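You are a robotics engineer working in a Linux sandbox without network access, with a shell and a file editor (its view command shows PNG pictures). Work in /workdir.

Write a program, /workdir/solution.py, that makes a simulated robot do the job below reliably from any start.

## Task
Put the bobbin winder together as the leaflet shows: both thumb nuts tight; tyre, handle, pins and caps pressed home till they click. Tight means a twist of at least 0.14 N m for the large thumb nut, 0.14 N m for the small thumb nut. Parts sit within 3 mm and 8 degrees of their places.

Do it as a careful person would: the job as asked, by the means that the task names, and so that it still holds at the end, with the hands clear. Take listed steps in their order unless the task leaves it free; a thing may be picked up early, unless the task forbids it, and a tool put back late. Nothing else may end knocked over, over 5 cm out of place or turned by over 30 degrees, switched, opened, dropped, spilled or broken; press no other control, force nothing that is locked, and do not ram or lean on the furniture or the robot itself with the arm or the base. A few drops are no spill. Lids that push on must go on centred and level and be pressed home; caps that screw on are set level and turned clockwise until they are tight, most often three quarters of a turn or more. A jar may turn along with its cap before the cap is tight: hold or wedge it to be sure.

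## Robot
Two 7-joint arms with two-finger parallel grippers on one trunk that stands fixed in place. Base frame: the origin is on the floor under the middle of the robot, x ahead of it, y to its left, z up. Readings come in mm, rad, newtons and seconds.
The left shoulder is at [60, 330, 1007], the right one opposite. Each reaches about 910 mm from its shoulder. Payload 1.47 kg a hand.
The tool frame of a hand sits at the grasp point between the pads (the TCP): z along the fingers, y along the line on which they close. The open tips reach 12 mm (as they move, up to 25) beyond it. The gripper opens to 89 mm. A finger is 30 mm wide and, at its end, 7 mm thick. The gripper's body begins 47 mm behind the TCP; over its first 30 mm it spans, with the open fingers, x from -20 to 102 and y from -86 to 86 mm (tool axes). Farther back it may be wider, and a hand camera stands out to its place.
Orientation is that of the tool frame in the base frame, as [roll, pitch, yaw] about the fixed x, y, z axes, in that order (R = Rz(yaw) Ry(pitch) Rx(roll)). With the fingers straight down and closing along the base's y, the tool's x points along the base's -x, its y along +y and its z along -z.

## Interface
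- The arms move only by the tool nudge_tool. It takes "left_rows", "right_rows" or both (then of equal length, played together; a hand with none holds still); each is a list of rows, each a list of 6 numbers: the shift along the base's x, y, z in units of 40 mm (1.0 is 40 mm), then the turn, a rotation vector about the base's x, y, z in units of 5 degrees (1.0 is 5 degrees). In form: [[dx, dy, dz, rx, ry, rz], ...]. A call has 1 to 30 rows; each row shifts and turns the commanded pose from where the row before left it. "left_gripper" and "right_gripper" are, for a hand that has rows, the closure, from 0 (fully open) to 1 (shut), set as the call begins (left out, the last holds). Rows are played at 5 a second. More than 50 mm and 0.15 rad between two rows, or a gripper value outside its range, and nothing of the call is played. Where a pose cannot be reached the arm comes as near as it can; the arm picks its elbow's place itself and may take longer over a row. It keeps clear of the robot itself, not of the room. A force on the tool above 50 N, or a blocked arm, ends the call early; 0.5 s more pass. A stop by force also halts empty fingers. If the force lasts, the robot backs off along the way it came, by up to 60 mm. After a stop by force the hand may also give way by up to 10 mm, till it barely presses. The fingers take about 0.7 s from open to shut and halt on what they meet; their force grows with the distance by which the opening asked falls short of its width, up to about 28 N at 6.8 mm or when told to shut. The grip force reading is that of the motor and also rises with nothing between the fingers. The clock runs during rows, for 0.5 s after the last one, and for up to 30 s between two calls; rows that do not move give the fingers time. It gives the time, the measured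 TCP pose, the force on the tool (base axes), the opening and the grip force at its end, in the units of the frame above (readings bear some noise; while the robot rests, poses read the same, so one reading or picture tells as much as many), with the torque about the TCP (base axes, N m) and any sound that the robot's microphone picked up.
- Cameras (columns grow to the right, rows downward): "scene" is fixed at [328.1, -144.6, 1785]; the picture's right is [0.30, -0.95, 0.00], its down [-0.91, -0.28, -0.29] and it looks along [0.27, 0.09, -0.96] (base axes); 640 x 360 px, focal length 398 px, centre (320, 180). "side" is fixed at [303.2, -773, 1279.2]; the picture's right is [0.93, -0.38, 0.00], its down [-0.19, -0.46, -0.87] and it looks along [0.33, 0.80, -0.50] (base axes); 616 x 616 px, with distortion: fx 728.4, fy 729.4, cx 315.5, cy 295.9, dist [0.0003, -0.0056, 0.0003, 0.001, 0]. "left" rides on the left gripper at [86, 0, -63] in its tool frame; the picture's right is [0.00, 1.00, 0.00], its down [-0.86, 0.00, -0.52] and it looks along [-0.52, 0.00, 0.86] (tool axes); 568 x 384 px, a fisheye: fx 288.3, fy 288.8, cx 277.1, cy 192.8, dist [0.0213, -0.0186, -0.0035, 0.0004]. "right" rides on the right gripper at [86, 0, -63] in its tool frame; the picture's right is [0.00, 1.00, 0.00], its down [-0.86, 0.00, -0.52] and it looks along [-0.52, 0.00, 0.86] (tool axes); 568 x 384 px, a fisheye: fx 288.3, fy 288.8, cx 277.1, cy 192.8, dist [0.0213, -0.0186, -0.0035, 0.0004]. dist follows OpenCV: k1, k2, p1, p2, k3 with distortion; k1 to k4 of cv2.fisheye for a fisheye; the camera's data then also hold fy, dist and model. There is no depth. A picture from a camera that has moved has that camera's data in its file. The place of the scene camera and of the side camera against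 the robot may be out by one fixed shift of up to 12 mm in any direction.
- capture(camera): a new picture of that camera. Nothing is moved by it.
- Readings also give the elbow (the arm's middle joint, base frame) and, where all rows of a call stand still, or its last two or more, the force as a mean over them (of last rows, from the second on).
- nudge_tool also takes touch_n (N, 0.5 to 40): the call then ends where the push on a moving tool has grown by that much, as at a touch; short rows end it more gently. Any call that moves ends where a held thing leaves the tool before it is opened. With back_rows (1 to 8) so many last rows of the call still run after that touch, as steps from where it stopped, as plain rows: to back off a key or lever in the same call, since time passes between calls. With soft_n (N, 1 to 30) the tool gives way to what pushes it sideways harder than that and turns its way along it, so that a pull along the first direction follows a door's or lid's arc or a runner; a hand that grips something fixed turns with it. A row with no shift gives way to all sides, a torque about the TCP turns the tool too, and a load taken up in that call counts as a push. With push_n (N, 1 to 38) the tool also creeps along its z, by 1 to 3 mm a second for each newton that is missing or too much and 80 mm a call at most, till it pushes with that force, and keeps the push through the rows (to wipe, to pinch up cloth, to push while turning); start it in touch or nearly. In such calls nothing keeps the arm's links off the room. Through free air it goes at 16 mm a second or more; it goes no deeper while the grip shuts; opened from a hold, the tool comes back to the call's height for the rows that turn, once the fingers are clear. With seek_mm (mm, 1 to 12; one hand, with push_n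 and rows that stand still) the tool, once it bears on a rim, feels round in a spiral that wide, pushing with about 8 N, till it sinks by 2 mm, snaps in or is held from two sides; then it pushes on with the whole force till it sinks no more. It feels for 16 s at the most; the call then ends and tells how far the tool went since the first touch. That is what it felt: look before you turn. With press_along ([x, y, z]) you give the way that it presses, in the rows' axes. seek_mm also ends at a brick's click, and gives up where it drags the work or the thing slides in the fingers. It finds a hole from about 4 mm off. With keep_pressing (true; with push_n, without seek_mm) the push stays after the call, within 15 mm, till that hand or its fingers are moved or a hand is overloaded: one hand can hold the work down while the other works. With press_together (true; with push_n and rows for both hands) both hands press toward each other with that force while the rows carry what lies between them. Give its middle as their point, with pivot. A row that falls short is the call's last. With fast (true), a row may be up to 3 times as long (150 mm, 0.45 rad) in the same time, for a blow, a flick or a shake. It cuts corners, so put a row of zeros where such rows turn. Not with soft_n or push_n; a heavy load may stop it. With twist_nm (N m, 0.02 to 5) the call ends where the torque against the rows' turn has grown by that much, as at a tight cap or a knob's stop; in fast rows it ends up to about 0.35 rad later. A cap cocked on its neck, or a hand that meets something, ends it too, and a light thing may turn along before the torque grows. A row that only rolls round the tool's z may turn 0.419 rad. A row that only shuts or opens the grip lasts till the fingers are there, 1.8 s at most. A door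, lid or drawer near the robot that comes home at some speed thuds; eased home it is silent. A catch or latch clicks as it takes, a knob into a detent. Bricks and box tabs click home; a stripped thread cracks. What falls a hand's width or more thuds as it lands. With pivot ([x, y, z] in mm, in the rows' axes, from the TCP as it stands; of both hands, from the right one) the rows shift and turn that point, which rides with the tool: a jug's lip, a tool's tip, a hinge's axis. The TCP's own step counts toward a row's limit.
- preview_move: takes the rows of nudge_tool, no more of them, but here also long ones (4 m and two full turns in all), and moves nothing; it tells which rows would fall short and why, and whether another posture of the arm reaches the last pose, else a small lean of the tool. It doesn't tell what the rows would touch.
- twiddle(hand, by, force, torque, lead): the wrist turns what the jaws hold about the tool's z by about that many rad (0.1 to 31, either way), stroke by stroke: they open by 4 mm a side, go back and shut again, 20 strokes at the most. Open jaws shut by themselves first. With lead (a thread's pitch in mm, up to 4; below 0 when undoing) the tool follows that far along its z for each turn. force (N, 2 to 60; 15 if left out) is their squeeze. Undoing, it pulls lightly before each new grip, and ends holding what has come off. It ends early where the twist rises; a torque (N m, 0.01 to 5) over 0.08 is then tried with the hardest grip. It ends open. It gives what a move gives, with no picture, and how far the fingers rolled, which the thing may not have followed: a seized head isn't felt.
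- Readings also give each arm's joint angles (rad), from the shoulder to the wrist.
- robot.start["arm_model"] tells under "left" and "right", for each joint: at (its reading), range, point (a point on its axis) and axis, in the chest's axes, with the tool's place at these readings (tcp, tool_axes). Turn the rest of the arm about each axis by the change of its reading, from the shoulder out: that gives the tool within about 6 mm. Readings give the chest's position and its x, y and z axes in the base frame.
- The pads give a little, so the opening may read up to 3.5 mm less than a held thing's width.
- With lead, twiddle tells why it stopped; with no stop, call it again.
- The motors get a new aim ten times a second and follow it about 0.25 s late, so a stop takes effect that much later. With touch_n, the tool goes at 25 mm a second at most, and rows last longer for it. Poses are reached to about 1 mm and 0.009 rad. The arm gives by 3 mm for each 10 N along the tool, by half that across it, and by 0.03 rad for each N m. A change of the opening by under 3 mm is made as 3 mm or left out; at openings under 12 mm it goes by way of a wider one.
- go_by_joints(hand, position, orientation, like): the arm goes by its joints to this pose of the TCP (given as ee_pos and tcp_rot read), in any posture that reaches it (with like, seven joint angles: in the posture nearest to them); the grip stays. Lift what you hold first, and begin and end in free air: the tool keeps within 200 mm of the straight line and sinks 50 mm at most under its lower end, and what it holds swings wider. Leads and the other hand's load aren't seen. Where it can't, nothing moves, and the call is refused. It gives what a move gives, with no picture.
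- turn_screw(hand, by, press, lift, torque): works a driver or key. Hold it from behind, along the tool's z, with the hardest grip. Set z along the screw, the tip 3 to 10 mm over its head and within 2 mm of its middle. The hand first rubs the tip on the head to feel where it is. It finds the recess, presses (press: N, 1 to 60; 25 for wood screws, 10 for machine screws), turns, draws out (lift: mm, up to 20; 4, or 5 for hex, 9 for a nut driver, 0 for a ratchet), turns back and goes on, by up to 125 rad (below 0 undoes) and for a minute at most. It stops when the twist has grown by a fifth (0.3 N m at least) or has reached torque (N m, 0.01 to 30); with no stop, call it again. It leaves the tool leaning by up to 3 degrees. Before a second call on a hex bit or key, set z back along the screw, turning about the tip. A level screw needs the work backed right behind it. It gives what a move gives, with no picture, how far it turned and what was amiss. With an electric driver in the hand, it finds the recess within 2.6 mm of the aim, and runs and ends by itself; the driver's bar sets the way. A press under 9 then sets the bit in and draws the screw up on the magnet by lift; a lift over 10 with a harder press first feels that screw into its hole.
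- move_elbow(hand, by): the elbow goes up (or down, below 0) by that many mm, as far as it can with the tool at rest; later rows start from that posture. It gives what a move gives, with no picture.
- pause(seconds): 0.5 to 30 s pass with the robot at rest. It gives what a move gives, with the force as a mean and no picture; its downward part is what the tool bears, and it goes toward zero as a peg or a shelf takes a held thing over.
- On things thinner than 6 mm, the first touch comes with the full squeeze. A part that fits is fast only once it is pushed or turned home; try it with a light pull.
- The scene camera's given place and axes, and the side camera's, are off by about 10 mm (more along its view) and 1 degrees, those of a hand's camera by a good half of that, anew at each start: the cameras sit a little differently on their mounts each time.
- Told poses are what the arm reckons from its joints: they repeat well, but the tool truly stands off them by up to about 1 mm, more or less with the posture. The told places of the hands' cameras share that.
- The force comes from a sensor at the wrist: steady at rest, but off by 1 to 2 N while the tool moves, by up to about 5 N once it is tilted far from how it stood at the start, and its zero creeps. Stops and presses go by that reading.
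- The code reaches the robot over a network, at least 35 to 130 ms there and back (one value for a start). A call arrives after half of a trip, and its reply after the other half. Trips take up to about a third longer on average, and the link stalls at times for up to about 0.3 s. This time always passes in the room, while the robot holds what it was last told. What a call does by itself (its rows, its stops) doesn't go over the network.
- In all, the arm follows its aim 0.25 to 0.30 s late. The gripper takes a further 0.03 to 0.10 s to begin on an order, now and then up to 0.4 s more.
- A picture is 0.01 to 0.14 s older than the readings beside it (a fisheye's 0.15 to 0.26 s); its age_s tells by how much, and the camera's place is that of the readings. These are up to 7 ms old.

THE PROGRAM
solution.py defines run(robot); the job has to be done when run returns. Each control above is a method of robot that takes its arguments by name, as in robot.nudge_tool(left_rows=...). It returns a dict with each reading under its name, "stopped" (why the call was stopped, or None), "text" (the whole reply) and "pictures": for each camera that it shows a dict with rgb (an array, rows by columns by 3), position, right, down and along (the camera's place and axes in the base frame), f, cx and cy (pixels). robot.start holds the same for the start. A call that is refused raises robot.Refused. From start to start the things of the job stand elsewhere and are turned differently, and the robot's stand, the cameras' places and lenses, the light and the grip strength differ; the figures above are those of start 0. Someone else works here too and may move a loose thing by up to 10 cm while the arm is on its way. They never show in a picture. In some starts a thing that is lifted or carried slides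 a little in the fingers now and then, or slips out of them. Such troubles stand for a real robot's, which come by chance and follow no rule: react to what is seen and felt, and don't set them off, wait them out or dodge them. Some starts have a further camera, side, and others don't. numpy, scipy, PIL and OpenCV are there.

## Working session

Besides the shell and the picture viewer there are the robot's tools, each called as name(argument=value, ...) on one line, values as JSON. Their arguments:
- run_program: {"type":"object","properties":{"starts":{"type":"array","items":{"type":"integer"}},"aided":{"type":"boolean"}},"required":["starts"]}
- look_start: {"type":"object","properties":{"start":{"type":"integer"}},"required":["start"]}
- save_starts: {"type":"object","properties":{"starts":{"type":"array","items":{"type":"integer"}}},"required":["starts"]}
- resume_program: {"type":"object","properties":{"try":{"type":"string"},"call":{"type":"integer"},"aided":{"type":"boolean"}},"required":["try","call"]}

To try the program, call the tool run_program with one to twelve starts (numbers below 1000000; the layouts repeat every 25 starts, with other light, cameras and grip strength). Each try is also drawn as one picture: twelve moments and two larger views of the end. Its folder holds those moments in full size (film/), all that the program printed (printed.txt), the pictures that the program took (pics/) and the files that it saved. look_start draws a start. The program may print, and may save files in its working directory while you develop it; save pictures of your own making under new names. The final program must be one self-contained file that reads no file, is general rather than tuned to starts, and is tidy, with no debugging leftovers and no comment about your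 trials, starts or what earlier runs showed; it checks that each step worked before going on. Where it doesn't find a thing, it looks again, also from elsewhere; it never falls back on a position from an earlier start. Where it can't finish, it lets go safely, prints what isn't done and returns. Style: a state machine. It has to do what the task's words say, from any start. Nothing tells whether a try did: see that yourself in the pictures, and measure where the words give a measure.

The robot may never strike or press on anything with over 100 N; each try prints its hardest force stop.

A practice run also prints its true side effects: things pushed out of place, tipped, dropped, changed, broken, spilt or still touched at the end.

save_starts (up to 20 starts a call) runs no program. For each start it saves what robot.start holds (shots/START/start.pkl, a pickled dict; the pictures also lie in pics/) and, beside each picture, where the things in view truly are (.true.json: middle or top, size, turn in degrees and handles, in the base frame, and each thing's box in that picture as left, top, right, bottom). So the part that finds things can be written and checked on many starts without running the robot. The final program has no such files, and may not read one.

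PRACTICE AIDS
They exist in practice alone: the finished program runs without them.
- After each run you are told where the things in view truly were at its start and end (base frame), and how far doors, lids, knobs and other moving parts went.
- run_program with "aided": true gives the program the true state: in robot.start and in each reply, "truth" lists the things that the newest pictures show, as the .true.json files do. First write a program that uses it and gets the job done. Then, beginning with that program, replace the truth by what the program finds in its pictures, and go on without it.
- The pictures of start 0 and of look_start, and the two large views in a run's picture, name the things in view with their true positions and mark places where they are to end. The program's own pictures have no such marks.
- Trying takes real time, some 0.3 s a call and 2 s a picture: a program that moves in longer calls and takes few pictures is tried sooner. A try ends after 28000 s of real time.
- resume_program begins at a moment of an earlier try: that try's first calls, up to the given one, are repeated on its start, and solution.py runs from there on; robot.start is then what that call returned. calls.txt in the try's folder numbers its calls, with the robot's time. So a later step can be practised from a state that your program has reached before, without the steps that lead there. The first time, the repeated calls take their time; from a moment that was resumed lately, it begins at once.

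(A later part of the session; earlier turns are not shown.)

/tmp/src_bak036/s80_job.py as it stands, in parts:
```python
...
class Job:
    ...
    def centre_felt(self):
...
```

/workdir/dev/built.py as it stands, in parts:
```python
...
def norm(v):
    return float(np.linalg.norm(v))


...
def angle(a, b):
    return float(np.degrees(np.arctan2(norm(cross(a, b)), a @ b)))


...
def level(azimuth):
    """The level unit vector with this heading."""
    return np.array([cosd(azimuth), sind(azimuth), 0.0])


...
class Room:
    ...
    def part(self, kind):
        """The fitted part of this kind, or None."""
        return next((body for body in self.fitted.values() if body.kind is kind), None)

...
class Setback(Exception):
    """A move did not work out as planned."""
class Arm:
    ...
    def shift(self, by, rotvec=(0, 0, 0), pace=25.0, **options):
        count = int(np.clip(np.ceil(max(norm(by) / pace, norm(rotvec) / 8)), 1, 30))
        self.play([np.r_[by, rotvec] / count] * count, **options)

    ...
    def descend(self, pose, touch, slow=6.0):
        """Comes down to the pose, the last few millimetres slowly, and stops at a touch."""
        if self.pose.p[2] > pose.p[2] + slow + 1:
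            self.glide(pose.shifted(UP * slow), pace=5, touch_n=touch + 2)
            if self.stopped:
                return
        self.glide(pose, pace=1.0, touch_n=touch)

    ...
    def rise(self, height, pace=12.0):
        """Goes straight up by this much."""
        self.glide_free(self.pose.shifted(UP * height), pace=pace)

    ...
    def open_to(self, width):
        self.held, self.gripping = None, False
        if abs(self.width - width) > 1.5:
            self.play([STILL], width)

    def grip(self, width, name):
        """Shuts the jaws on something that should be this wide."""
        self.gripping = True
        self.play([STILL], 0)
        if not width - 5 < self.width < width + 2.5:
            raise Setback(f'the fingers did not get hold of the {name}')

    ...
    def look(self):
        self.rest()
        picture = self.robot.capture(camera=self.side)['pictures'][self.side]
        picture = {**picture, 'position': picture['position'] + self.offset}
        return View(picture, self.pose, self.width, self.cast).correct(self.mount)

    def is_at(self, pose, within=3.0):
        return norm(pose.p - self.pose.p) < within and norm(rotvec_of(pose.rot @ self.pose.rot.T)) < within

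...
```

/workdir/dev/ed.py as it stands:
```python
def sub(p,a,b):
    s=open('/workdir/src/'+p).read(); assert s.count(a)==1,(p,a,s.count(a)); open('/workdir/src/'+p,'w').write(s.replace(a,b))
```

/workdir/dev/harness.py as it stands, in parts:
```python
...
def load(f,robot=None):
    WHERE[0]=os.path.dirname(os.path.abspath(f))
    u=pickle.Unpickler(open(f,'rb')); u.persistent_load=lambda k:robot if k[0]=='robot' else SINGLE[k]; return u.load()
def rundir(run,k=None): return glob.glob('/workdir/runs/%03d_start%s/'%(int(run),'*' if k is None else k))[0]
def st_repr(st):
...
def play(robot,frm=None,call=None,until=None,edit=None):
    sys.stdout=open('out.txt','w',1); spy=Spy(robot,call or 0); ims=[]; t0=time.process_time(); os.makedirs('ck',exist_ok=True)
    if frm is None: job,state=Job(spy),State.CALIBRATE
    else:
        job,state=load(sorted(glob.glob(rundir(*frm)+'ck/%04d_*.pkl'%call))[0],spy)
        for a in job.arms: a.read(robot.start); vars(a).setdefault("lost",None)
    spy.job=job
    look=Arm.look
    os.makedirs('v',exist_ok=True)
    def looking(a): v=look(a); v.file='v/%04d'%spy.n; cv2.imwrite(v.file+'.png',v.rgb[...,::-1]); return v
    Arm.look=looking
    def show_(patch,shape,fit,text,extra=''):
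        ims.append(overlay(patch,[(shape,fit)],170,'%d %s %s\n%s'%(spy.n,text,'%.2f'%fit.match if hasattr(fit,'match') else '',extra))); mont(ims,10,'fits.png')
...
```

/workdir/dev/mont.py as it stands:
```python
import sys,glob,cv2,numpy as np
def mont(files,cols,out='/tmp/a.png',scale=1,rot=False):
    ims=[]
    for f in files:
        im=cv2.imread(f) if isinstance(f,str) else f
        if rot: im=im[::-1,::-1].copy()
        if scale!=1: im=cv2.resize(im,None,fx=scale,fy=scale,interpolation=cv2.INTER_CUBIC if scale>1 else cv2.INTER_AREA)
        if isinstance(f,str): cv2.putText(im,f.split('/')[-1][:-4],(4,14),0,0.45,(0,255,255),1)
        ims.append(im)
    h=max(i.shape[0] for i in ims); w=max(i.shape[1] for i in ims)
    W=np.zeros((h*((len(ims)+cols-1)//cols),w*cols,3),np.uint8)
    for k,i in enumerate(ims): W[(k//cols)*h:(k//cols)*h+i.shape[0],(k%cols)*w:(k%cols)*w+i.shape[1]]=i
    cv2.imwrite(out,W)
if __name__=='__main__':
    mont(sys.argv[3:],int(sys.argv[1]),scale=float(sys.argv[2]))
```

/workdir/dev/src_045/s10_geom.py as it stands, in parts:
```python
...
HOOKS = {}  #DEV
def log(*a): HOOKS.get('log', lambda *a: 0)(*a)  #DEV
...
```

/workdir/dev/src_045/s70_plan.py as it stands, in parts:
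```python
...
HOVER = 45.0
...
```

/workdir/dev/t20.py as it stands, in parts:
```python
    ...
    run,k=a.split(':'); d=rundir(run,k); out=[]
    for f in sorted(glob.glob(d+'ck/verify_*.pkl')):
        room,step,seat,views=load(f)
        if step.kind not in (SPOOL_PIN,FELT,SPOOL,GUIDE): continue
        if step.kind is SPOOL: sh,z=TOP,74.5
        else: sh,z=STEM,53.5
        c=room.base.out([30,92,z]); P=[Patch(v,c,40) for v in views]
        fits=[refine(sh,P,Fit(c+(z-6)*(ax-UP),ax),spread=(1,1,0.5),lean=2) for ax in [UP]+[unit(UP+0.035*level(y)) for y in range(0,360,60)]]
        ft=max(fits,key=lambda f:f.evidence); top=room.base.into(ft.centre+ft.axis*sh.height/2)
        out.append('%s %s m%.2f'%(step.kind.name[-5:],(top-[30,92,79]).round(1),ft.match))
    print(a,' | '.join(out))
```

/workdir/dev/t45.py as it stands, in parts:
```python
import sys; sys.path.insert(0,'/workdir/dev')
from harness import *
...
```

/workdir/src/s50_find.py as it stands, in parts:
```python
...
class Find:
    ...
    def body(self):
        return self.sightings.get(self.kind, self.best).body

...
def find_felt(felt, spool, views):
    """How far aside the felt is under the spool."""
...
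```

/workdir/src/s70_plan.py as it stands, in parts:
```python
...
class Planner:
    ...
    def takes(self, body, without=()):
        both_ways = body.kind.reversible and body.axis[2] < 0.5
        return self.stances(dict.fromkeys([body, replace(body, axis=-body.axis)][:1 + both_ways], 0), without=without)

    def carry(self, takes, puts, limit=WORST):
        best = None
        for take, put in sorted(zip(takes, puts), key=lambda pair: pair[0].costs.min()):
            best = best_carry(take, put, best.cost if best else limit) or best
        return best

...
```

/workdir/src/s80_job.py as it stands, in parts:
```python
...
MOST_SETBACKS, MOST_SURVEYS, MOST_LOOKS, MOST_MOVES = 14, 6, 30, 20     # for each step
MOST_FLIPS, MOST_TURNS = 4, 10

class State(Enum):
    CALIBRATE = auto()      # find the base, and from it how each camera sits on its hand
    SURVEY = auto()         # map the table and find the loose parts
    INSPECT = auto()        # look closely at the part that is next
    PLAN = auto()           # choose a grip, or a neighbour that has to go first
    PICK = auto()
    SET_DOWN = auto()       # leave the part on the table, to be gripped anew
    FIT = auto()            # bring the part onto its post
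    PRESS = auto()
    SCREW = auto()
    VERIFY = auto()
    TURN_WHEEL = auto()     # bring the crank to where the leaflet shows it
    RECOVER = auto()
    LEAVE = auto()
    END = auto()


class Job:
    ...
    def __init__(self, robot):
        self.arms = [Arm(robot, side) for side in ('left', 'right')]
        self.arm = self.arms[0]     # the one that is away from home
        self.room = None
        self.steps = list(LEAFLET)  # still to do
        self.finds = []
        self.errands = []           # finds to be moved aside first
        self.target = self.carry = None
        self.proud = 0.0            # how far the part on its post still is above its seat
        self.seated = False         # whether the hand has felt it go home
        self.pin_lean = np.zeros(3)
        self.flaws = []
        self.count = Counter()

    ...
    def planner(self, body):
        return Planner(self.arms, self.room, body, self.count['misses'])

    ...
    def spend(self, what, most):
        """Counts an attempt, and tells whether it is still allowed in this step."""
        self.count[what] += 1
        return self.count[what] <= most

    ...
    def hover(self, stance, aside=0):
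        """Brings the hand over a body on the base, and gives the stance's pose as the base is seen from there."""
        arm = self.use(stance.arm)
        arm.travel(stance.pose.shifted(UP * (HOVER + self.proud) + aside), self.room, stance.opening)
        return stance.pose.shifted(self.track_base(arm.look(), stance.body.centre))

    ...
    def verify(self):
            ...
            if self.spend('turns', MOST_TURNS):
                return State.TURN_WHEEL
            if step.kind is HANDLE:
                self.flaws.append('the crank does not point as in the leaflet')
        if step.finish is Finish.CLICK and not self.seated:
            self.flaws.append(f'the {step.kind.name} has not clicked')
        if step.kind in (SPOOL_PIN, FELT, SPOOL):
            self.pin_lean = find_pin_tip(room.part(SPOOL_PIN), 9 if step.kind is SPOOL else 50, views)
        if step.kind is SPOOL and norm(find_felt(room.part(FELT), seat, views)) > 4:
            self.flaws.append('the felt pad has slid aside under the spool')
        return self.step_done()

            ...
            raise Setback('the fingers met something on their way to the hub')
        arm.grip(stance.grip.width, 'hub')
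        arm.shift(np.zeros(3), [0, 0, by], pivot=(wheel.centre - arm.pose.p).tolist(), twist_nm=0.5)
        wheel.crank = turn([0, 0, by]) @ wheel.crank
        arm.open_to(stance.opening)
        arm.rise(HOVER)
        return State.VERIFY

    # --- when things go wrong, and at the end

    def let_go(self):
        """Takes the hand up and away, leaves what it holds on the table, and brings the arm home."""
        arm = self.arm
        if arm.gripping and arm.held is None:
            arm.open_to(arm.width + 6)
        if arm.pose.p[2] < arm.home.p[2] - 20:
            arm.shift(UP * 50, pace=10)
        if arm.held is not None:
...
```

View /tmp/a.png

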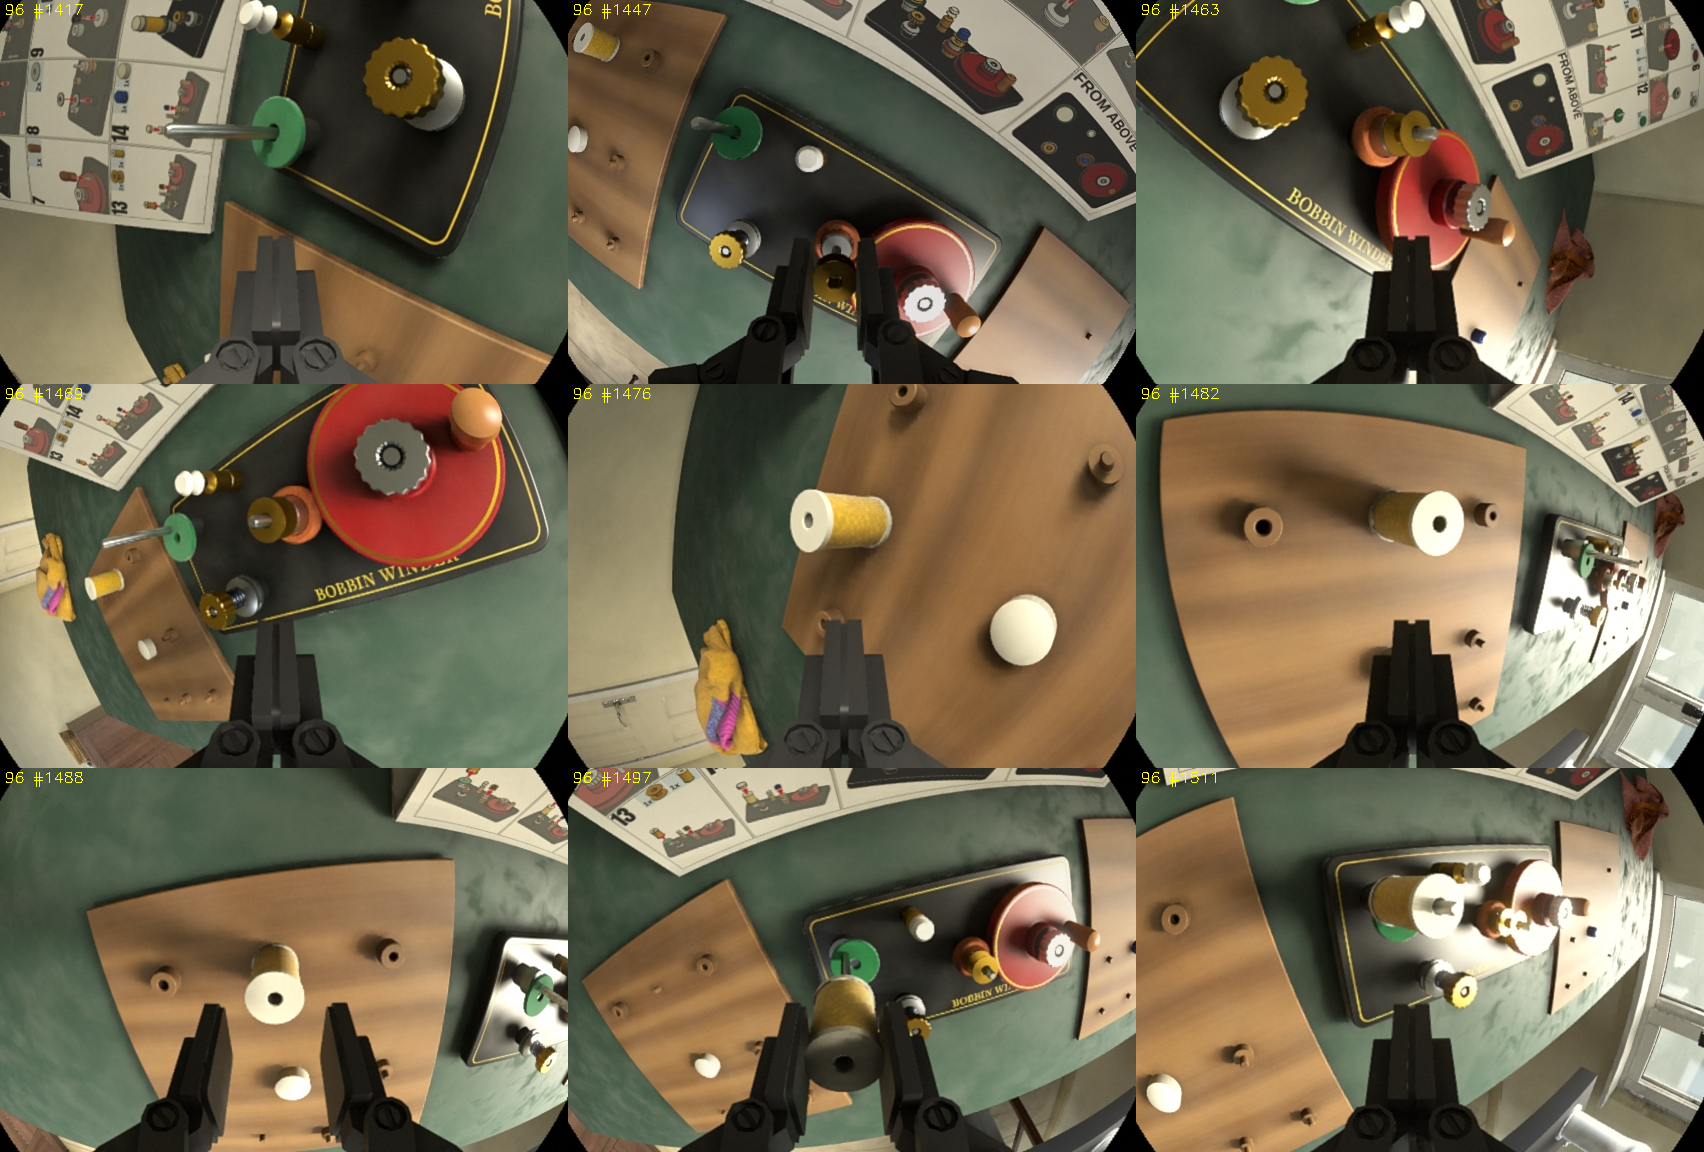

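```bash
cd /workdir && cat > dev/greens.py <<'E'
import sys,glob,cv2,numpy as np; sys.path.insert(0,'/workdir/dev')
from mont import mont
# usage: greens.py COLS RUN:START from to ...  crops round the bright green felt
ims=[];a=sys.argv[2:]
while a:
    r,k=a[0].split(':'); lo,hi=int(a[1]),int(a[2]); a=a[3:]
    d='/workdir/runs/%03d_start%s/'%(int(r),k); T={int(l.split()[0]):l.split()[1] for l in open(d+'calls.txt') if l.split() and l.split()[0].isdigit()}
    for f in sorted(glob.glob(d+'v/*.png')):
        n=int(f[-8:-4])
        if not lo<=n<=hi: continue
        im=cv2.imread(f); g=cv2.GaussianBlur(im,(0,0),1.5).astype(np.float32)+8
        m=((np.log(g[...,1]/g[...,2])>0.5)&(g[...,1]>45)).astype(np.float32); s=cv2.GaussianBlur(m,(0,0),10)
        if s.max()<0.15: continue
        y,x=np.unravel_index(s.argmax(),s.shape); c=cv2.getRectSubPix(im,(90,90),(float(x),float(y))); c=cv2.resize(c,(270,270),interpolation=cv2.INTER_CUBIC)
        c=np.clip(c*(150/max(np.percentile(c[...,1],90),60)),0,255).astype(np.uint8)
        cv2.putText(c,'%s #%d t=%s'%(k,n,T.get(n)),(4,14),0,0.5,(0,255,255),1); ims.append(c)
mont(ims,int(sys.argv[1]))
E
python dev/greens.py 6 57:96 1405 1500 57:90 1328 1420
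```

```text
(no output)
```

View /tmp/a.png

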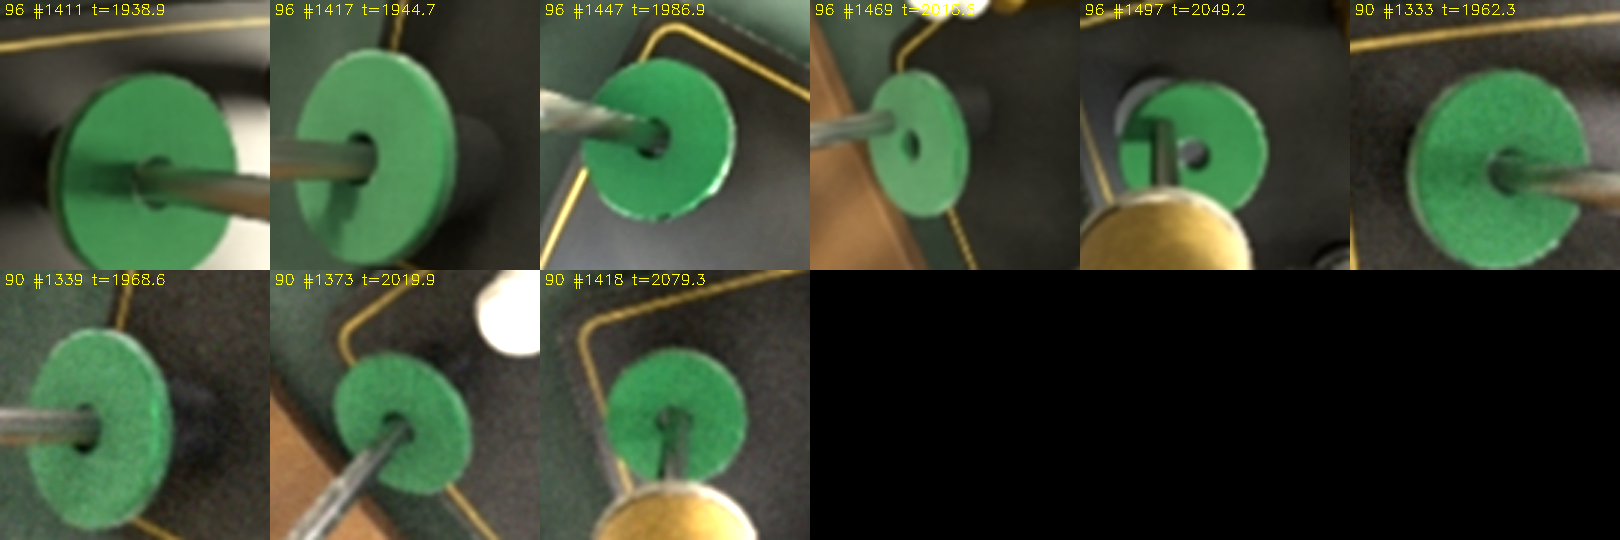

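```bash
cd /workdir && cat src/s70_plan.py
```

```text
from s60_arm import *
# ----------------------------------------------------------------------------
# Choosing a grip
# ----------------------------------------------------------------------------

LEANS = np.r_[0:61:5, 70:151:10]
DEPTHS = (-2.5, -1.5, -0.5, 0.5, 1.5, 2.25, 3, 3.75, 4.5, 6, 8, 11)
SPIN_STEP = 7.5
SPIN_ROTS = spin(np.radians(np.arange(0, 360, SPIN_STEP)), 2)
PRESS_START = 4.0
TIP_GAP = 0.6
TIP_EDGE = 14.0     # where a leaning finger tip bears, from its middle


@dataclass(eq=False)
class Grip:
    """The tool's pose in a part's own frame."""

    tool: Pose
    width: float
    cost: float = 0.0
    gaps: tuple = ((4.0, 0.0), (2.5, 1.0))  # room beside each open jaw, and what it costs to have so little

    @cached_property
    def attitude(self):
        return tuple(self.tool.rot[2].round(3))

    @property
    def endwise(self):
        return abs(self.tool.rot[2, 1]) > 0.5


def covered(ends):
    """The length and the middle of what lies on the pad of a stretch (two points, across the pad and from its tip)."""
    low, high = 0.0, 1.0
    for a, b, least, most in zip(ends[0], ends[1], (3 - PAD_HALF, 0.5), (PAD_HALF - 3, PAD_LENGTH - 8)):
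        first, second = sorted((bound - a) / (b - a + 1e-9) for bound in (least, most))
        low, high = max(low, first), min(high, second)
    return max(high - low, 0) * norm(ends[1] - ends[0]), ends[0] + (low + high) / 2 * (ends[1] - ends[0])


def side_grips(kind):
    """The ways in which the pads can lie on the sides of a part; the dearest ones pinch it short of its middle."""
    shape, grips = kind.shape, []
    band = np.array(kind.band) - shape.height / 2
    radius = np.hypot(*shape.skin[:, :2].T)
    width = 2 * radius[(shape.skin[:, 2] > band[0] + 0.05) & (shape.skin[:, 2] < band[1] - 0.05)].max()
    proud = shape.skin[np.abs(shape.skin[:, 1]) > width / 2 + 0.4][::3]
    tip = tip_reach(width)
    for lean, aside, depth in itertools.product(np.unique(np.r_[LEANS, -LEANS]), range(-16, 17, 4), DEPTHS):
        rot = hand_frame(0, lean)
        tool = Pose(UP * band.mean() - rot @ [aside, 0, tip - depth], rot)
        others = tool.into(proud)
        if np.any((np.abs(others[:, 0]) < PAD_HALF + 1.5) & (others[:, 2] < tip + 1.5)):
            continue
        for short, cost in ((0.0, 0.0), (0.16 * width, 4.0))[:1 + (60 <= abs(lean) <= 130)]:
            ends = tool.into(band[:, None] * UP - short * np.sign(lean) * level(0))
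            hold, middle = covered(np.c_[ends[:, 0], tip - ends[:, 2]])
            if hold >= min(2.0, 0.7 * np.ptp(band)):
                cost += 4 * max(1 - hold / min(np.ptp(band), 12), 0) ** 2
                cost += (middle[0] / 16) ** 2 + (middle[0] / 11) ** 4 + 4 * np.exp(-middle[1] / 2.0)
                grips.append(Grip(tool, width, cost))
                break
    return grips


def end_grips(shape):
    """Grips on the two ends of a part that lies on its side, for where the fingers cannot get beside it."""
    face = min(shape.corners[side * shape.corners[:, 1] > shape.height / 2 - 0.1, 0].max() for side in (1, -1))
    grips = []
    for roll, aside, depth in itertools.product((90, -90), range(-12, 13, 3), DEPTHS):
        rot, cover = hand_frame(0, 90, roll), face + min(depth, TIP_EDGE - abs(aside))
        if cover >= 3:
            tool = Pose(-rot @ [aside, 0, tip_reach(shape.height) - depth], rot)
            grips.append(Grip(tool, shape.height, 5 + (aside / 11) ** 4 + 3 * np.exp(3 - cover)))
    return grips


@cache
def grips_of(kind):
    return side_grips(kind) + end_grips(kind.shape)


@cache
def presses_of(kind):
    """Poses with the lower edge of the finger tips a little above the middle of the face that takes the push."""
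    height, width = kind.push_face
    point = UP * (height - kind.shape.height / 2 + PRESS_START)
    frames = [(lean, hand_frame(0, lean)) for lean in range(-40, 41, 5)]
    return [Grip(Pose(point - rot @ [-TIP_EDGE * np.sign(lean), 0, tip_reach(width)], rot), width, gaps=((0.0, 0.0),))
            for lean, rot in frames]


@dataclass(eq=False)
class Stance:
    """A pose of the tool at a body, how wide the jaws may open there, and how far round the body it may be turned."""

    arm: Arm
    body: Body
    grip: Grip
    pose: Pose
    opening: float
    cost: float
    sweep: float = 0.0


class Stances:
    """All ways to set an arm's hand round any of some bodies: a row for each grip, a column for each body and spin.

    `costs` begins as an estimate that is never too high; `settle` brings an entry nearer to its true cost.
    """

    TIP_KEYS = np.array([[x, y, 0] for x in (-PAD_HALF, 0, PAD_HALF) for y in (0, 9.5)])
    HAND_KEYS = np.r_[box_corners((101,), (-20, 20), (-71,)), box_corners((-26,), (-52, 0, 52), (-47,)),
                      [[-59, 0, -84]]]

    def __init__(self, arm, room, relief, bodies, grips, extras):
        self.arm, self.room, self.relief, self.bodies, self.grips = arm, room, relief, bodies, grips
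        self.frames = np.concatenate([np.array([*across(body.axis), body.axis]).T @ SPIN_ROTS for body in bodies])
        self.centres = np.repeat([body.centre for body in bodies], len(SPIN_ROTS), 0)
        self.grip_costs = np.array([grip.cost for grip in grips])
        attitudes = {}
        self.groups = np.array([attitudes.setdefault(grip.attitude, len(attitudes)) for grip in grips])
        self.costs = np.full((len(grips), len(self.frames)), np.inf, np.float32)
        for group in attitudes.values():
            self._estimate(np.flatnonzero(self.groups == group))
        self.costs += extras
        self.reached, self.settled, self.own = set(), {}, {}

    def _estimate(self, rows):
        """Costs for the grips of one attitude, from the tool's tilt, the arm's stretch and a few points of the hand."""
        grip, joints = self.grips[rows[0]], self.arm.joints
        rots = self.frames @ grip.tool.rot
        cols = np.flatnonzero((rots[:, 2, 2] < -cosd(62)) & (np.abs(rots[:, 2, 1]) < 0.6)
                              & (joints.stretch(self.centres + self.frames @ grip.tool.p, rots) < joints.SPAN + 25))
        rots = rots[cols]
        tools = [self.grips[row].tool.p for row in rows]
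        places = self.centres[cols] + np.einsum('cij,gj->gci', self.frames[cols], tools)
        stretch = np.maximum(*(joints.stretch(places + UP * up, rots) for up in (0, HOVER)))
        keys = self.TIP_KEYS + [0, grip.width / 2, tip_reach(grip.width)]
        keys = np.r_[keys, keys * [1, -1, 1], self.HAND_KEYS] @ rots.transpose(0, 2, 1)
        free = self.relief.gap(places.astype(np.float32)[:, :, None] + keys.astype(np.float32), 1) > TIP_GAP
        costs = (np.degrees(np.arccos(np.minimum(-rots[:, 2, 2], 1))) / 35) ** 2 + (rots[:, 2, 1] / 0.25) ** 2
        costs = costs + (np.maximum(stretch - joints.SPAN + 25, 0) / 18) ** 2
        self.costs[np.ix_(rows, cols)] = np.where(free & (stretch < joints.SPAN), costs, np.inf)

    def settle(self, row, col):
        grip, body = self.grips[row], self.bodies[col // len(SPIN_ROTS)]
        pose = Pose(self.centres[col], self.frames[col]) @ grip.tool
        if (grip.attitude, col) not in self.reached:
            self.reached.add((grip.attitude, col))
            self.costs[self.groups == self.groups[row], col] += 0.4 * self.arm.strain(pose, self.room)
        else:
            opening, cost = self._fit_hand(pose, grip, body)
            self.costs[row, col] += cost
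            self.settled[row, col] = Stance(self.arm, body, grip, pose, opening, float(self.costs[row, col]))

    def best(self, row, limit=np.inf):
        """The cheapest stance with this grip, or None."""
        while self.costs[row].min() < limit:
            col = int(self.costs[row].argmin())
            if (row, col) in self.settled:
                return self.settled[row, col]
            self.settle(row, col)
        return None

    def best_sweep(self, steps):
        """The cheapest stance from which the hand can turn clockwise by so many steps, or None."""
        spans = (np.arange(len(SPIN_ROTS))[:, None] - np.arange(steps + 1)) % len(SPIN_ROTS)
        totals = self.costs[:, spans].max(2) + self.grip_costs[:, None]
        while np.isfinite(totals.min()):
            row, start = np.unravel_index(totals.argmin(), totals.shape)
            cols = spans[start]
            open_cols = [col for col in cols if (row, col) not in self.settled]
            if not open_cols:
                opening = min(self.settled[row, col].opening for col in cols)
                return replace(self.settled[row, start], opening=opening, cost=totals[row, start],
                               sweep=steps * SPIN_STEP)
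            self.settle(row, max(open_cols, key=lambda col: self.costs[row, col]))
            totals[row] = self.costs[row, spans].max(1) + self.grip_costs[row]
        return None

    def _fit_hand(self, pose, grip, body):
        """The best opening for coming straight down round the body, and a cost for how tight that is."""
        if body not in self.own:
            self.own[body] = Relief(body.centre, 150, 0).add_points(body.points())
        own, relief = self.own[body], self.relief
        shut = pose.out(hand_points(grip.width)[0])
        for gap, cost in grip.gaps:
            fingers, rest = (pose.out(points) for points in hand_points(grip.width + 2 * gap))
            swept = np.r_[fingers, shut]
            if (relief.gap(swept, 1) > TIP_GAP and relief.gap(rest, 6) > 4
                    and own.gap(fingers, 1) > 0.5 and own.gap(rest, 3) > 2):
                cost += 1.5 * (relief.gap(swept, 2) < TIP_GAP) + 0.8 * (relief.gap(swept, 4) < TIP_GAP)
                cost += 0.4 * (relief.gap(swept, 1) < 1.4) + 1.0 * (relief.gap(rest, 12) < 9)
                return grip.width + 2 * gap, cost
        return grip.width, np.inf


@dataclass(eq=False)
class Carry:
    """A plan to take a body and set it down elsewhere, with the same grip."""

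    take: Stance
    put: Stance
    cost: float


def best_carry(takes, puts, limit):
    """A grip that serves at both ends and costs little, or None; the longer the search, the less choosy it gets."""
    bounds = takes.grip_costs + takes.costs.min(1) + (puts.costs.min(1) if puts else 0)
    best = None
    for count, row in enumerate(np.argsort(bounds)):
        if bounds[row] + 0.015 * count >= limit:
            break
        spare = limit - takes.grip_costs[row]
        take = takes.best(row, spare - (puts.costs[row].min() if puts else 0))
        put = take and (puts.best(row, spare - take.cost) if puts else replace(take, cost=0))
        if put:
            limit = takes.grip_costs[row] + take.cost + put.cost
            best = Carry(take, put, limit)
    return best


def cheapest(plans):
    return min((plan for plan in plans if plan), key=lambda plan: plan.cost, default=None)


# ----------------------------------------------------------------------------
# Planning the moves
# ----------------------------------------------------------------------------


def layings(kind, spot, tilts, step=30):
    """The part on this spot, at these tilts and in all headings."""
    axes = [level(yaw) * sind(tilt) + UP * cosd(tilt)
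            for tilt in tilts for yaw in range(0, 360 if 0 < tilt < 180 else 1, step)]
    return [Body(kind.shape, spot + UP * kind.shape.depth(axis), axis, kind) for axis in axes]


def standings(kind, spot):
    """Poses on this spot from which the part comes to stand when it is let go, each with a cost."""
    bodies = layings(kind, spot, [0, min(0.55 * kind.shape.tipping, 35)], 45)
    return {body: 0.0 if body is bodies[0] else 3.0 for body in bodies}


def topplings(kind, spot):
    """Poses on or just over this spot from which an overturned part comes to lie on its side, each with a cost."""
    side = min(kind.shape.rests, key=lambda tilt: abs(tilt - 90))
    return {replace(body, centre=body.centre + UP * drop): short / 5 + drop / 2 for short in (0, 5, 10)
            for body in layings(kind, spot, [side + short], 45) for drop in (0, 2.5, 5)}


class Planner:
    """Plans for one body in the room as it is now. After misses some noise in the costs makes it try other ways."""

    FAIR, WORST = 8.0, 24.0     # costs of a carry
    AIM = unit([-0.36, 0.0, 0.93])

    def __init__(self, arms, room, body, misses=0):
        self.arms, self.room, self.body = arms, room, body
        random = np.random.default_rng(misses)
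        self.noise = lambda *size: random.uniform(0, min(0.8 * misses, 2.5), size)

    def stances(self, options, grips=None, without=()):
        """For each arm, the stances round any of these bodies (a dict that gives a cost for each)."""
        bodies, grips = list(options), grips or grips_of(self.body.kind)
        relief = self.room.relief(bodies[0].centre, without=[self.body, *without])
        extras = np.repeat(list(options.values()), len(SPIN_ROTS))
        extras = extras + self.noise(len(extras)) + self.noise(len(grips), 1)
        return [Stances(arm, self.room, relief, bodies, grips, extras) for arm in self.arms]

    def takes(self, body, without=()):
        both_ways = body.kind.reversible and body.axis[2] < 0.5
        return self.stances(dict.fromkeys([body, replace(body, axis=-body.axis)][:1 + both_ways], 0), without=without)

    def carry(self, takes, puts, limit=WORST):
        best = None
        for take, put in sorted(zip(takes, puts), key=lambda pair: pair[0].costs.min()):
            best = best_carry(take, put, best.cost if best else limit) or best
        return best

    def grasp_cost(self, without=()):
        """What it costs just to get hold of the body."""
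        plan = self.carry(self.takes(self.body, without), [None] * len(self.arms))
        return plan.cost if plan else self.WORST

    def free_spots(self):
        """Level places on the table or on a board with room all round, the handiest first."""
        room = self.room
        relief = room.relief(room.base.p - [100, 0, 0], np.array([200, 450]), [self.body])
        grid = ground_grid(*zip(relief.corner, relief.corner + relief.heights.shape), 0, 1)
        grid[..., 2] = relief.heights
        rough = cv2.morphologyEx(relief.heights, cv2.MORPH_GRADIENT, disc_kernel(1)) > 0.5
        rough |= (relief.heights > room.table + BOARD_THICK + 0.5) | (grid[..., 0] < room.front + 25)
        spare = ndimage.distance_transform_edt(np.pad(~rough, 1))[1:-1, 1:-1] - self.body.shape.size
        costs = np.maximum(35 - spare, 0) / 8 + np.abs(grid[..., 0] - room.front - 100) / 60
        costs += np.abs(grid[..., 1] - room.base.p[1]) / 250
        costs[spare < 6] = np.inf
        for _ in range(3):
            if np.isfinite(costs.min()):
                spot = grid[np.unravel_index(costs.argmin(), costs.shape)]
                costs[np.linalg.norm(grid - spot, axis=2) < 90] = np.inf
                yield spot

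    def first_carry(self, goal):
        """The carry to the goal, or else to a place on the table from which the part gets there better; or None.

        A part that can stand is stood up first, since only then its axis is known well enough.
        """
        body, takes = self.body, self.takes(self.body)
        if not self.carry(takes, [None] * len(takes)):
            return None
        if angle(body.axis, UP) > 135:
            plans = (self.carry(takes, self.stances(topplings(body.kind, spot))) for spot in self.free_spots())
            return next(filter(None, plans), None) or self.aside()
        stand_up = body.shape.rests[0] == 0 and angle(body.axis, UP) > 4
        puts = None if stand_up else self.stances({goal: 0})
        direct = puts and self.carry(takes, puts, self.FAIR)
        if direct:
            return direct
        for spot in self.free_spots():
            aims = self.stances(standings(body.kind, spot)) if stand_up else puts
            direct = self.carry(takes, aims)
            if direct and direct.cost < self.FAIR + 2 * stand_up:
                return direct
            plan = self._by_way_of(spot, takes, aims, direct.cost - 2 if direct else self.WORST) or direct
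            if plan:
                return plan
        return self.carry(takes, self.stances({goal: 0})) or self.aside()

    def _by_way_of(self, spot, takes, aims, limit):
        """The first of two carries that lead to the aims by way of the spot, each cheaper than the limit."""
        stops = layings(self.body.kind, spot, [tilt for tilt in self.body.shape.rests if tilt < 135])
        onward = {stop: self.carry(self.takes(stop), aims, min(limit, 14)) for stop in stops}
        least = min((plan.cost for plan in onward.values() if plan), default=None)
        if least is None:
            return None
        stops = {stop: plan.cost - least for stop, plan in onward.items() if plan and plan.cost < least + 2.5}
        return self.carry(takes, self.stances(stops), limit)

    def restings(self, spot, drops=(0,)):
        """Poses in which the part may be left on this spot; the nearer to upright and to the ground, the cheaper."""
        return {replace(body, centre=body.centre + UP * drop): angle(body.axis, UP) / 25 + drop
                for body in layings(self.body.kind, spot, self.body.shape.rests, 45) for drop in drops}

    def aside(self):
        """A carry that only takes the part to a free spot, or None."""
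        takes = self.takes(self.body)
        plans = (self.carry(takes, self.stances(self.restings(spot)), self.WORST + 8) for spot in self.free_spots())
        return next(filter(None, plans), None)

    def turn_over(self):
        """A carry that leaves the part on its edge, tipped so that it falls onto its other face; or None."""
        takes = self.stances({replace(self.body, axis=-self.body.axis): 0})
        for spot in self.free_spots():
            bodies = layings(self.body.kind, spot, range(60, 91, 5))
            tipped = {body: (angle(body.axis, UP) - 60) / 4 for body in bodies}
            plan = self.carry(takes, self.stances(tipped), self.WORST + 8)
            if plan:
                return plan
        return None

    def put_down(self, arm):
        """A stance that sets the body, as the arm holds it, on a free spot; or None."""
        held = arm.held
        grips = [Grip(Pose(held.centre, np.array([*across(held.axis), held.axis]).T).inverse(), arm.width)]
        plans = (self.stances(self.restings(spot, (0, 2, 5)), grips)[self.arms.index(arm)].best(0)
                 for spot in self.free_spots())
        return next(filter(None, plans), None)

    def _coaxial(self):
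        return [other for other in self.room.mounted() if norm((other.centre - self.body.centre)[:2]) < 2]

    def press(self):
        """A stance for pressing on the body with the finger tips, or None."""
        options = self.stances({self.body: 0}, presses_of(self.body.kind), self._coaxial())
        return cheapest(stances.best(row) for stances in options for row in range(len(stances.grips)))

    def sweep(self, wanted):
        """A stance from which the body can be turned clockwise, as far as wanted if that can be; or None."""
        above = [other for other in self._coaxial() if other.centre[2] > self.body.centre[2]]
        grips = [grip for grip in grips_of(self.body.kind) if grip.tool.rot[2, 2] < -cosd(36) and grip.cost < 3]
        options, steps = self.stances({self.body: 0}, grips, above), int(np.ceil(wanted / SPIN_STEP))
        plans = [stances.best_sweep(count) for stances in options for count in {min(steps, n) for n in (14, 10, 6, 3)}]
        return cheapest(plan and replace(plan, cost=plan.cost - plan.sweep / 15) for plan in plans)

    def viewpoints(self, arm):
        """Two poses from which the arm's camera sees the body closely, aslant, and from different sides."""
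        body, room = self.body, self.room
        relief, others = room.relief(body.centre), room.relief(body.centre, without=[body, *self._coaxial()])
        cloud, options = np.concatenate(hand_points(0))[::3], []
        for aside, lean, roll in itertools.product(range(-60, 61, 30), (5, 20, 35, 50), range(-140, 141, 70)):
            rot = hand_frame(arm.joints.azimuth(body.centre) + aside, lean, roll)
            pose, sight = aimed(body.centre, rot, 135 + 0.7 * body.shape.size, self.AIM), rot @ self.AIM
            lift = max(18 - relief.gap(pose.out(cloud), 8), 0)
            pose = pose.shifted(-sight * lift / max(abs(sight[2]), 0.3))
            if lift < 60 and relief.gap(pose.out(cloud), 8) > 12:
                hidden = others.gap(body.centre - sight * np.arange(body.shape.radius + 4, 120.0)[:, None], 3) < 0
                cost = 0.4 * arm.strain(pose, room) + ((angle(sight, -UP) - 40) / 14) ** 2 + lift / 15 + 3 * hidden
                options.append((cost + abs(roll) / 140 + self.noise(), pose, sight))
        options = [option for option in options if np.isfinite(option[0])]
        pairs = [(a[0] + b[0] + (max(60 - angle(a[2], b[2]), 0) / 12) ** 2, a[1], b[1])
                 for a, b in itertools.combinations(options, 2)]
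        return list(min(pairs, key=lambda pair: pair[0])[1:]) if pairs else []
```

```bash
cd /workdir && grep -l "slid aside" runs/*/out.txt runs/*/printed.txt 2>/dev/null; ls runs/057_start96; cat src/s40_kin.py | sed -n 1,50p; cat dev/whole.py
```

```text
runs/057_start90/out.txt
runs/057_start96/out.txt
calls.txt
ck
film
film.png
fits.png
out.txt
pics
printed.txt
solution.py
v
from s10_geom import *
# ----------------------------------------------------------------------------
# The arm's joints
# ----------------------------------------------------------------------------


def spin(angles, axis):
    """Rotation matrices about the y (1) or z (2) axis, for angles in rad."""
    angles = np.asarray(angles, float)
    i, j = (2, 0) if axis == 1 else (0, 1)
    rot = np.zeros(angles.shape + (3, 3))
    rot[..., axis, axis] = 1
    rot[..., i, i] = rot[..., j, j] = np.cos(angles)
    rot[..., j, i] = np.sin(angles)
    rot[..., i, j] = -np.sin(angles)
    return rot


class Kinematics:
    """Forward and closed-form inverse kinematics of one arm."""

    UPPER = np.array([52.5, 0.0, 293.0])
    FORE = np.array([-77.5, 0.0, 342.5])
    HAND = np.array([-76.0, 0.0, 246.8])
    TOOL = np.diag([-1.0, -1.0, 1.0])
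    SPAN = 640.0

    def __init__(self, model, chest):
        self.shoulder = np.array(model['point'][0]) + chest
        self.sense = np.array([np.sign(model['axis'][0][2]), 1.0] * 4)[:7]
        self.limits = np.array(model['range'])

    def azimuth(self, point):
        return heading(point - self.shoulder)

    def stretch(self, p, rot):
        """How far the wrist has to be from the shoulder at least."""
        z = rot[..., 2]
        back = p - self.HAND[2] * z - self.shoulder
        along = (back * z).sum(-1)
        aside = np.sqrt(np.maximum((back * back).sum(-1) - along ** 2, 0))
        return np.hypot(along, aside + self.HAND[0])

    def forward(self, q):
        """The tool's pose, the elbow and the wrist."""
        a = q * self.sense
        rot = spin(a[0], 2) @ spin(a[1], 1) @ spin(a[2], 2)
        elbow = self.shoulder + rot @ self.UPPER
        rot = rot @ spin(a[3], 1)
        wrist = elbow + rot @ self.FORE
import sys; sys.path.insert(0,'/workdir/dev')
from harness import play
def run(robot): play(robot)
```

```bash
cd /workdir && cat dev/ed.py && cat > /tmp/e.py <<'E'
import sys; sys.path.insert(0,'/workdir/dev')
from ed import sub
sub('s70_plan.py','''    def grasp_cost(self, without=()):
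        """What it costs just to get hold of the body."""
        plan = self.carry(self.takes(self.body, without), [None] * len(self.arms))
        return plan.cost if plan else self.WORST
''','''    def grasp(self, without=()):
        """A plan just to get hold of the body, or None."""
        return self.carry(self.takes(self.body, without), [None] * len(self.arms))

    def grasp_cost(self, without=()):
        plan = self.grasp(without)
        return plan.cost if plan else self.WORST
''')
sub('s80_job.py','''    RECOVER = auto()
''','''    CENTRE_FELT = auto()    # draw the felt back under the spool
    RECOVER = auto()
''')
sub('s80_job.py','''MOST_FLIPS, MOST_TURNS = 4, 10''','''MOST_FLIPS, MOST_TURNS, MOST_DRAWS = 4, 10, 4''')
sub('s80_job.py','''        if step.kind is SPOOL and norm(find_felt(room.part(FELT), seat, views)) > 4:
            self.flaws.append('the felt pad has slid aside under the spool')
''','''        if step.kind is SPOOL:
            self.felt_shift = find_felt(room.part(FELT), seat, views)
            if norm(self.felt_shift) > 4:
                if self.spend('draws', MOST_DRAWS):
                    return State.CENTRE_FELT
                self.flaws.append('the felt pad has slid aside under the spool')
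''')
sub('s80_job.py','''        self.pin_lean = np.zeros(3)
''','''        self.pin_lean = self.felt_shift = np.zeros(3)
''')
sub('s80_job.py','''    # --- when things go wrong, and at the end
''','''    def centre_felt(self):
        felt = self.room.part(FELT)
        plan = self.planner(replace(felt, centre=felt.centre + self.felt_shift)).grasp([felt])
        if not plan:
            raise Setback('the fingers cannot get at the felt pad')
        log('  felt', self.felt_shift, plan.take, plan.take.pose.rot[:, 1])  #DEV
        self.proud = 0.0
        pose, arm = self.hover(plan.take), self.arm
        arm.descend(pose, 4)
        if not arm.is_at(pose, 2.5):
            raise Setback('the fingers met something on their way to the felt pad')
        arm.grip(plan.take.grip.width, FELT.name)
        arm.look()  #DEV
        for _ in range(6):
            arm.shift(-self.felt_shift / 6, pace=1, touch_n=8)
        arm.look()  #DEV
        arm.open_to(plan.take.opening)
        arm.rise(HOVER)
        return State.VERIFY

    # --- when things go wrong, and at the end
''')
E
python /tmp/e.py
cat > /tmp/t.py <<'E'
import sys; sys.path.insert(0,'/workdir/dev')
from harness import *
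HOOKS.update(log=print)
for k,c in ((96,1505),(90,1426)):
    job,state=load(glob.glob(rundir(57,k)+'ck/%04d_*.pkl'%c)[0])
    f=sorted(f for f in glob.glob(rundir(57,k)+'ck/verify_*.pkl') if int(f[-8:-4])>c)[0]
    room,step,seat,views=load(f)
    sh=find_felt(room.part(FELT),seat,views); print(sh)
    felt=job.room.part(FELT)
    for s in [sh]+[d*level(y) for y in range(0,360,30) for d in (5,12)]:
        t=time.time(); plan=job.planner(replace(felt,centre=felt.centre+s)).grasp([felt])
        print(s.round(1),plan and (round(float(plan.cost),1),plan.take,round(angle(plan.take.pose.rot[:,1],s))),round(time.time()-t,1))
E
python /tmp/t.py
```

```text
def sub(p,a,b):
    s=open('/workdir/src/'+p).read(); assert s.count(a)==1,(p,a,s.count(a)); open('/workdir/src/'+p,'w').write(s.replace(a,b))
   felt [(1.0, 0.1, -17, 0.32), (9.5, 0.55, 19, 0.66)]
[-8.11 -4.89 -0.  ]
[-8.1 -4.9 -0. ] (3.2, [l l5 to43 y0 top o42 c2.5], 89) 0.5
[5. 0. 0.] (2.6, [l l10 to4 y0 top o42 c2.4], 98) 0.3
[12.  0.  0.] (3.0, [l l10 to12 y0 top o42 c2.4], 90) 0.2
[4.3 2.5 0. ] (3.4, [l l10 to34 y0 top o42 c3.4], 97) 0.3
[10.4  6.   0. ] (3.6, [l l15 to41 y0 top o42 c3.5], 90) 0.2
[2.5 4.3 0. ] (3.3, [l l20 to71 y0 low o42 c2.7], 90) 0.3
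[ 6.  10.4  0. ] (2.7, [l l20 to72 y0 low o42 c2.6], 90) 0.1
[0. 5. 0.] (2.3, [l l25 to-79 y0 top o42 c2.3], 90) 0.2
[ 0. 12.  0.] (2.3, [l l25 to-80 y0 top o42 c2.3], 90) 0.1
[-2.5  4.3  0. ] (2.5, [l l10 to-41 y0 top o42 c2.4], 98) 0.2
[-6.  10.4  0. ] (2.4, [l l10 to-50 y0 top o42 c1.9], 90) 0.1
[-4.3  2.5  0. ] (2.5, [l l10 to-11 y0 top o42 c2.4], 98) 0.3
[-10.4   6.    0. ] (2.4, [l l5 to-19 y0 top o42 c1.8], 90) 0.1
[-5.  0.  0.] (2.5, [l l10 to12 y0 top o42 c2.4], 90) 0.3
[-12.   0.   0.] (2.4, [l l5 to12 y0 top o42 c1.8], 90) 0.2
[-4.3 -2.5  0. ] (3.2, [l l5 to35 y0 top o42 c2.8], 82) 0.4
[-10.4  -6.    0. ] (2.4, [l l5 to43 y0 top o42 c1.9], 90) 0.2
[-2.5 -4.3  0. ] (3.1, [l l20 to72 y0 low o42 c2.5], 90) 0.3
[ -6.  -10.4   0. ] (3.3, [l l15 to73 y0 low o42 c2.6], 90) 0.2
[-0. -5.  0.] (2.5, [l l30 to-78 y0 low o42 c2.4], 90) 0.2
[ -0. -12.   0.] (2.9, [l l35 to-78 y0 low o42 c2.6], 90) 0.1
[ 2.5 -4.3  0. ] (2.6, [l l10 to-41 y0 top o42 c2.4], 83) 0.3
[  6.  -10.4   0. ] (2.9, [l l15 to-48 y0 top o42 c2.5], 90) 0.1
[ 4.3 -2.5  0. ] (2.6, [l l10 to-11 y0 top o42 c2.4], 82) 0.3
[10.4 -6.   0. ] (2.9, [l l10 to-18 y0 top o42 c2.4], 90) 0.1
   felt [(1.8, 0.15, -12, 0.14), (11.7, 0.4, 8, 0.73)]
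[-2.8 11.4 -0. ]
[-2.8 11.4 -0. ] (1.8, [l l10 to-65 y0 top o42 c1.1], 91) 0.1
[5. 0. 0.] (2.6, [l l10 to4 y0 top o42 c2.4], 98) 0.3
[12.  0.  0.] (3.0, [l l10 to12 y0 top o42 c2.4], 90) 0.1
[4.3 2.5 0. ] (3.4, [l l10 to34 y0 top o42 c3.4], 97) 0.3
[10.4  6.   0. ] (3.6, [l l15 to41 y0 top o42 c3.5], 90) 0.2
[2.5 4.3 0. ] (3.4, [l l20 to64 y0 top o42 c2.7], 98) 0.3
[ 6.  10.4  0. ] (2.7, [l l20 to72 y0 top o42 c2.6], 90) 0.1
[0. 5. 0.] (2.3, [l l25 to-79 y0 low o42 c2.3], 90) 0.2
[ 0. 12.  0.] (2.3, [l l25 to-80 y0 top o42 c2.3], 90) 0.1
[-2.5  4.3  0. ] (1.4, [l l20 to-49 y0 top o42 c1.1], 90) 0.2
[-6.  10.4  0. ] (1.4, [l l25 to-49 y0 top o42 c1.3], 90) 0.1
[-4.3  2.5  0. ] (2.5, [l l10 to-11 y0 top o42 c2.4], 98) 0.3
[-10.4   6.    0. ] (2.5, [l l5 to-19 y0 top o42 c2.3], 90) 0.1
[-5.  0.  0.] (2.5, [l l10 to12 y0 top o42 c2.4], 90) 0.3
[-12.   0.   0.] (2.5, [l l10 to12 y0 top o42 c2.4], 90) 0.2
[-4.3 -2.5  0. ] (3.1, [l l10 to35 y0 top o42 c2.4], 82) 0.3
[-10.4  -6.    0. ] (3.0, [l l5 to43 y0 top o42 c2.6], 90) 0.2
[-2.5 -4.3  0. ] (3.1, [l l20 to72 y0 top o42 c2.5], 90) 0.3
[ -6.  -10.4   0. ] (3.1, [l l20 to73 y0 low o42 c2.4], 90) 0.1
[-0. -5.  0.] (2.5, [l l30 to-78 y0 top o42 c2.4], 90) 0.2
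[ -0. -12.   0.] (2.8, [l l30 to-78 y0 low o42 c2.5], 90) 0.1
[ 2.5 -4.3  0. ] (2.6, [l l10 to-41 y0 top o42 c2.4], 83) 0.3
[  6.  -10.4   0. ] (2.4, [l l20 to-48 y0 low o42 c2.1], 90) 0.1
[ 4.3 -2.5  0. ] (2.6, [l l10 to-11 y0 top o42 c2.4], 82) 0.3
[10.4 -6.   0. ] (2.9, [l l10 to-18 y0 top o42 c2.4], 90) 0.2
```

```bash
cd /workdir && cat > solution.py <<'E'
import sys; sys.path.insert(0,'/workdir/dev')
from harness import *
def run(robot): play(robot,frm=(57,96),call=1505)
E
```

```text
(no output)
```

resume_program(try="057_start96", call=1505)

```text
start 96: the program ran to its end; ended at 2480 s after 351 calls; force stops 0; side effects: none; picture: runs/058_start96/film.png
truly, at the start (base frame, mm): brass spacer middle [648.0, -29.0, 745.0], turned 114.0 degrees; brass spacer middle [623.0, -108.0, 753.0], turned -75.0 degrees; bobbin spindle middle [565.0, -10.0, 761.0], turned -18.0 degrees; brass bobbin middle [807.0, -332.0, 746.0], turned -83.0 degrees; drive wheel middle [864.0, -201.0, 757.0], turned 140.0 degrees; tension disc middle [615.0, 265.0, 758.0], turned -83.0 degrees; tension disc middle [607.0, 325.0, 758.0], turned -83.0 degrees; tension spring middle [632.0, 16.0, 746.0], turned -143.0 degrees; felt pad middle [687.0, 290.0, 758.0], turned -83.0 degrees; cotton spool middle [772.0, 371.0, 769.0], turned -83.0 degrees; rubber tyre middle [721.0, -116.0, 752.0], turned 83.0 degrees; bobbin cap middle [672.0, -160.0, 755.0], turned -90.0 degrees; large thumb nut middle [630.0, -348.0, 747.0], turned 161.0 degrees; crank handle middle [523.0, 115.0, 748.0], turned 68.0 degrees; small thumb nut middle [607.0, 104.0, 746.0], turned -168.0 degrees; spool pin middle [707.0, 239.0, 751.0], turned -44.0 degrees
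truly, at the end (base frame, mm): brass spacer middle [738.0, 91.0, 761.0], turned 115.0 degrees; brass spacer middle [738.0, 31.0, 761.0], turned -55.0 degrees; bobbin spindle middle [738.0, 91.0, 787.0], turned -4.0 degrees; brass bobbin middle [738.0, 91.0, 793.0], turned -54.0 degrees; drive wheel middle [738.0, 31.0, 779.0], turned -89.0 degrees; tension disc middle [707.0, 149.0, 773.0], turned -17.0 degrees; tension disc middle [707.0, 149.0, 768.0], turned -60.0 degrees; tension spring middle [708.0, 149.0, 782.0], turned -69.0 degrees; felt pad middle [761.0, 178.0, 780.0], turned -97.0 degrees; cotton spool middle [769.0, 182.0, 803.0], turned -98.0 degrees; rubber tyre middle [738.0, 91.0, 773.0], turned 103.0 degrees; bobbin cap middle [738.0, 91.0, 808.0], turned -136.0 degrees; large thumb nut middle [738.0, 31.0, 797.0], turned -170.0 degrees; crank handle middle [738.0, -2.0, 796.0], turned 179.0 degrees; small thumb nut middle [707.0, 149.0, 794.0], turned 171.0 degrees; spool pin middle [769.0, 182.0, 795.0], turned 134.0 degrees
```

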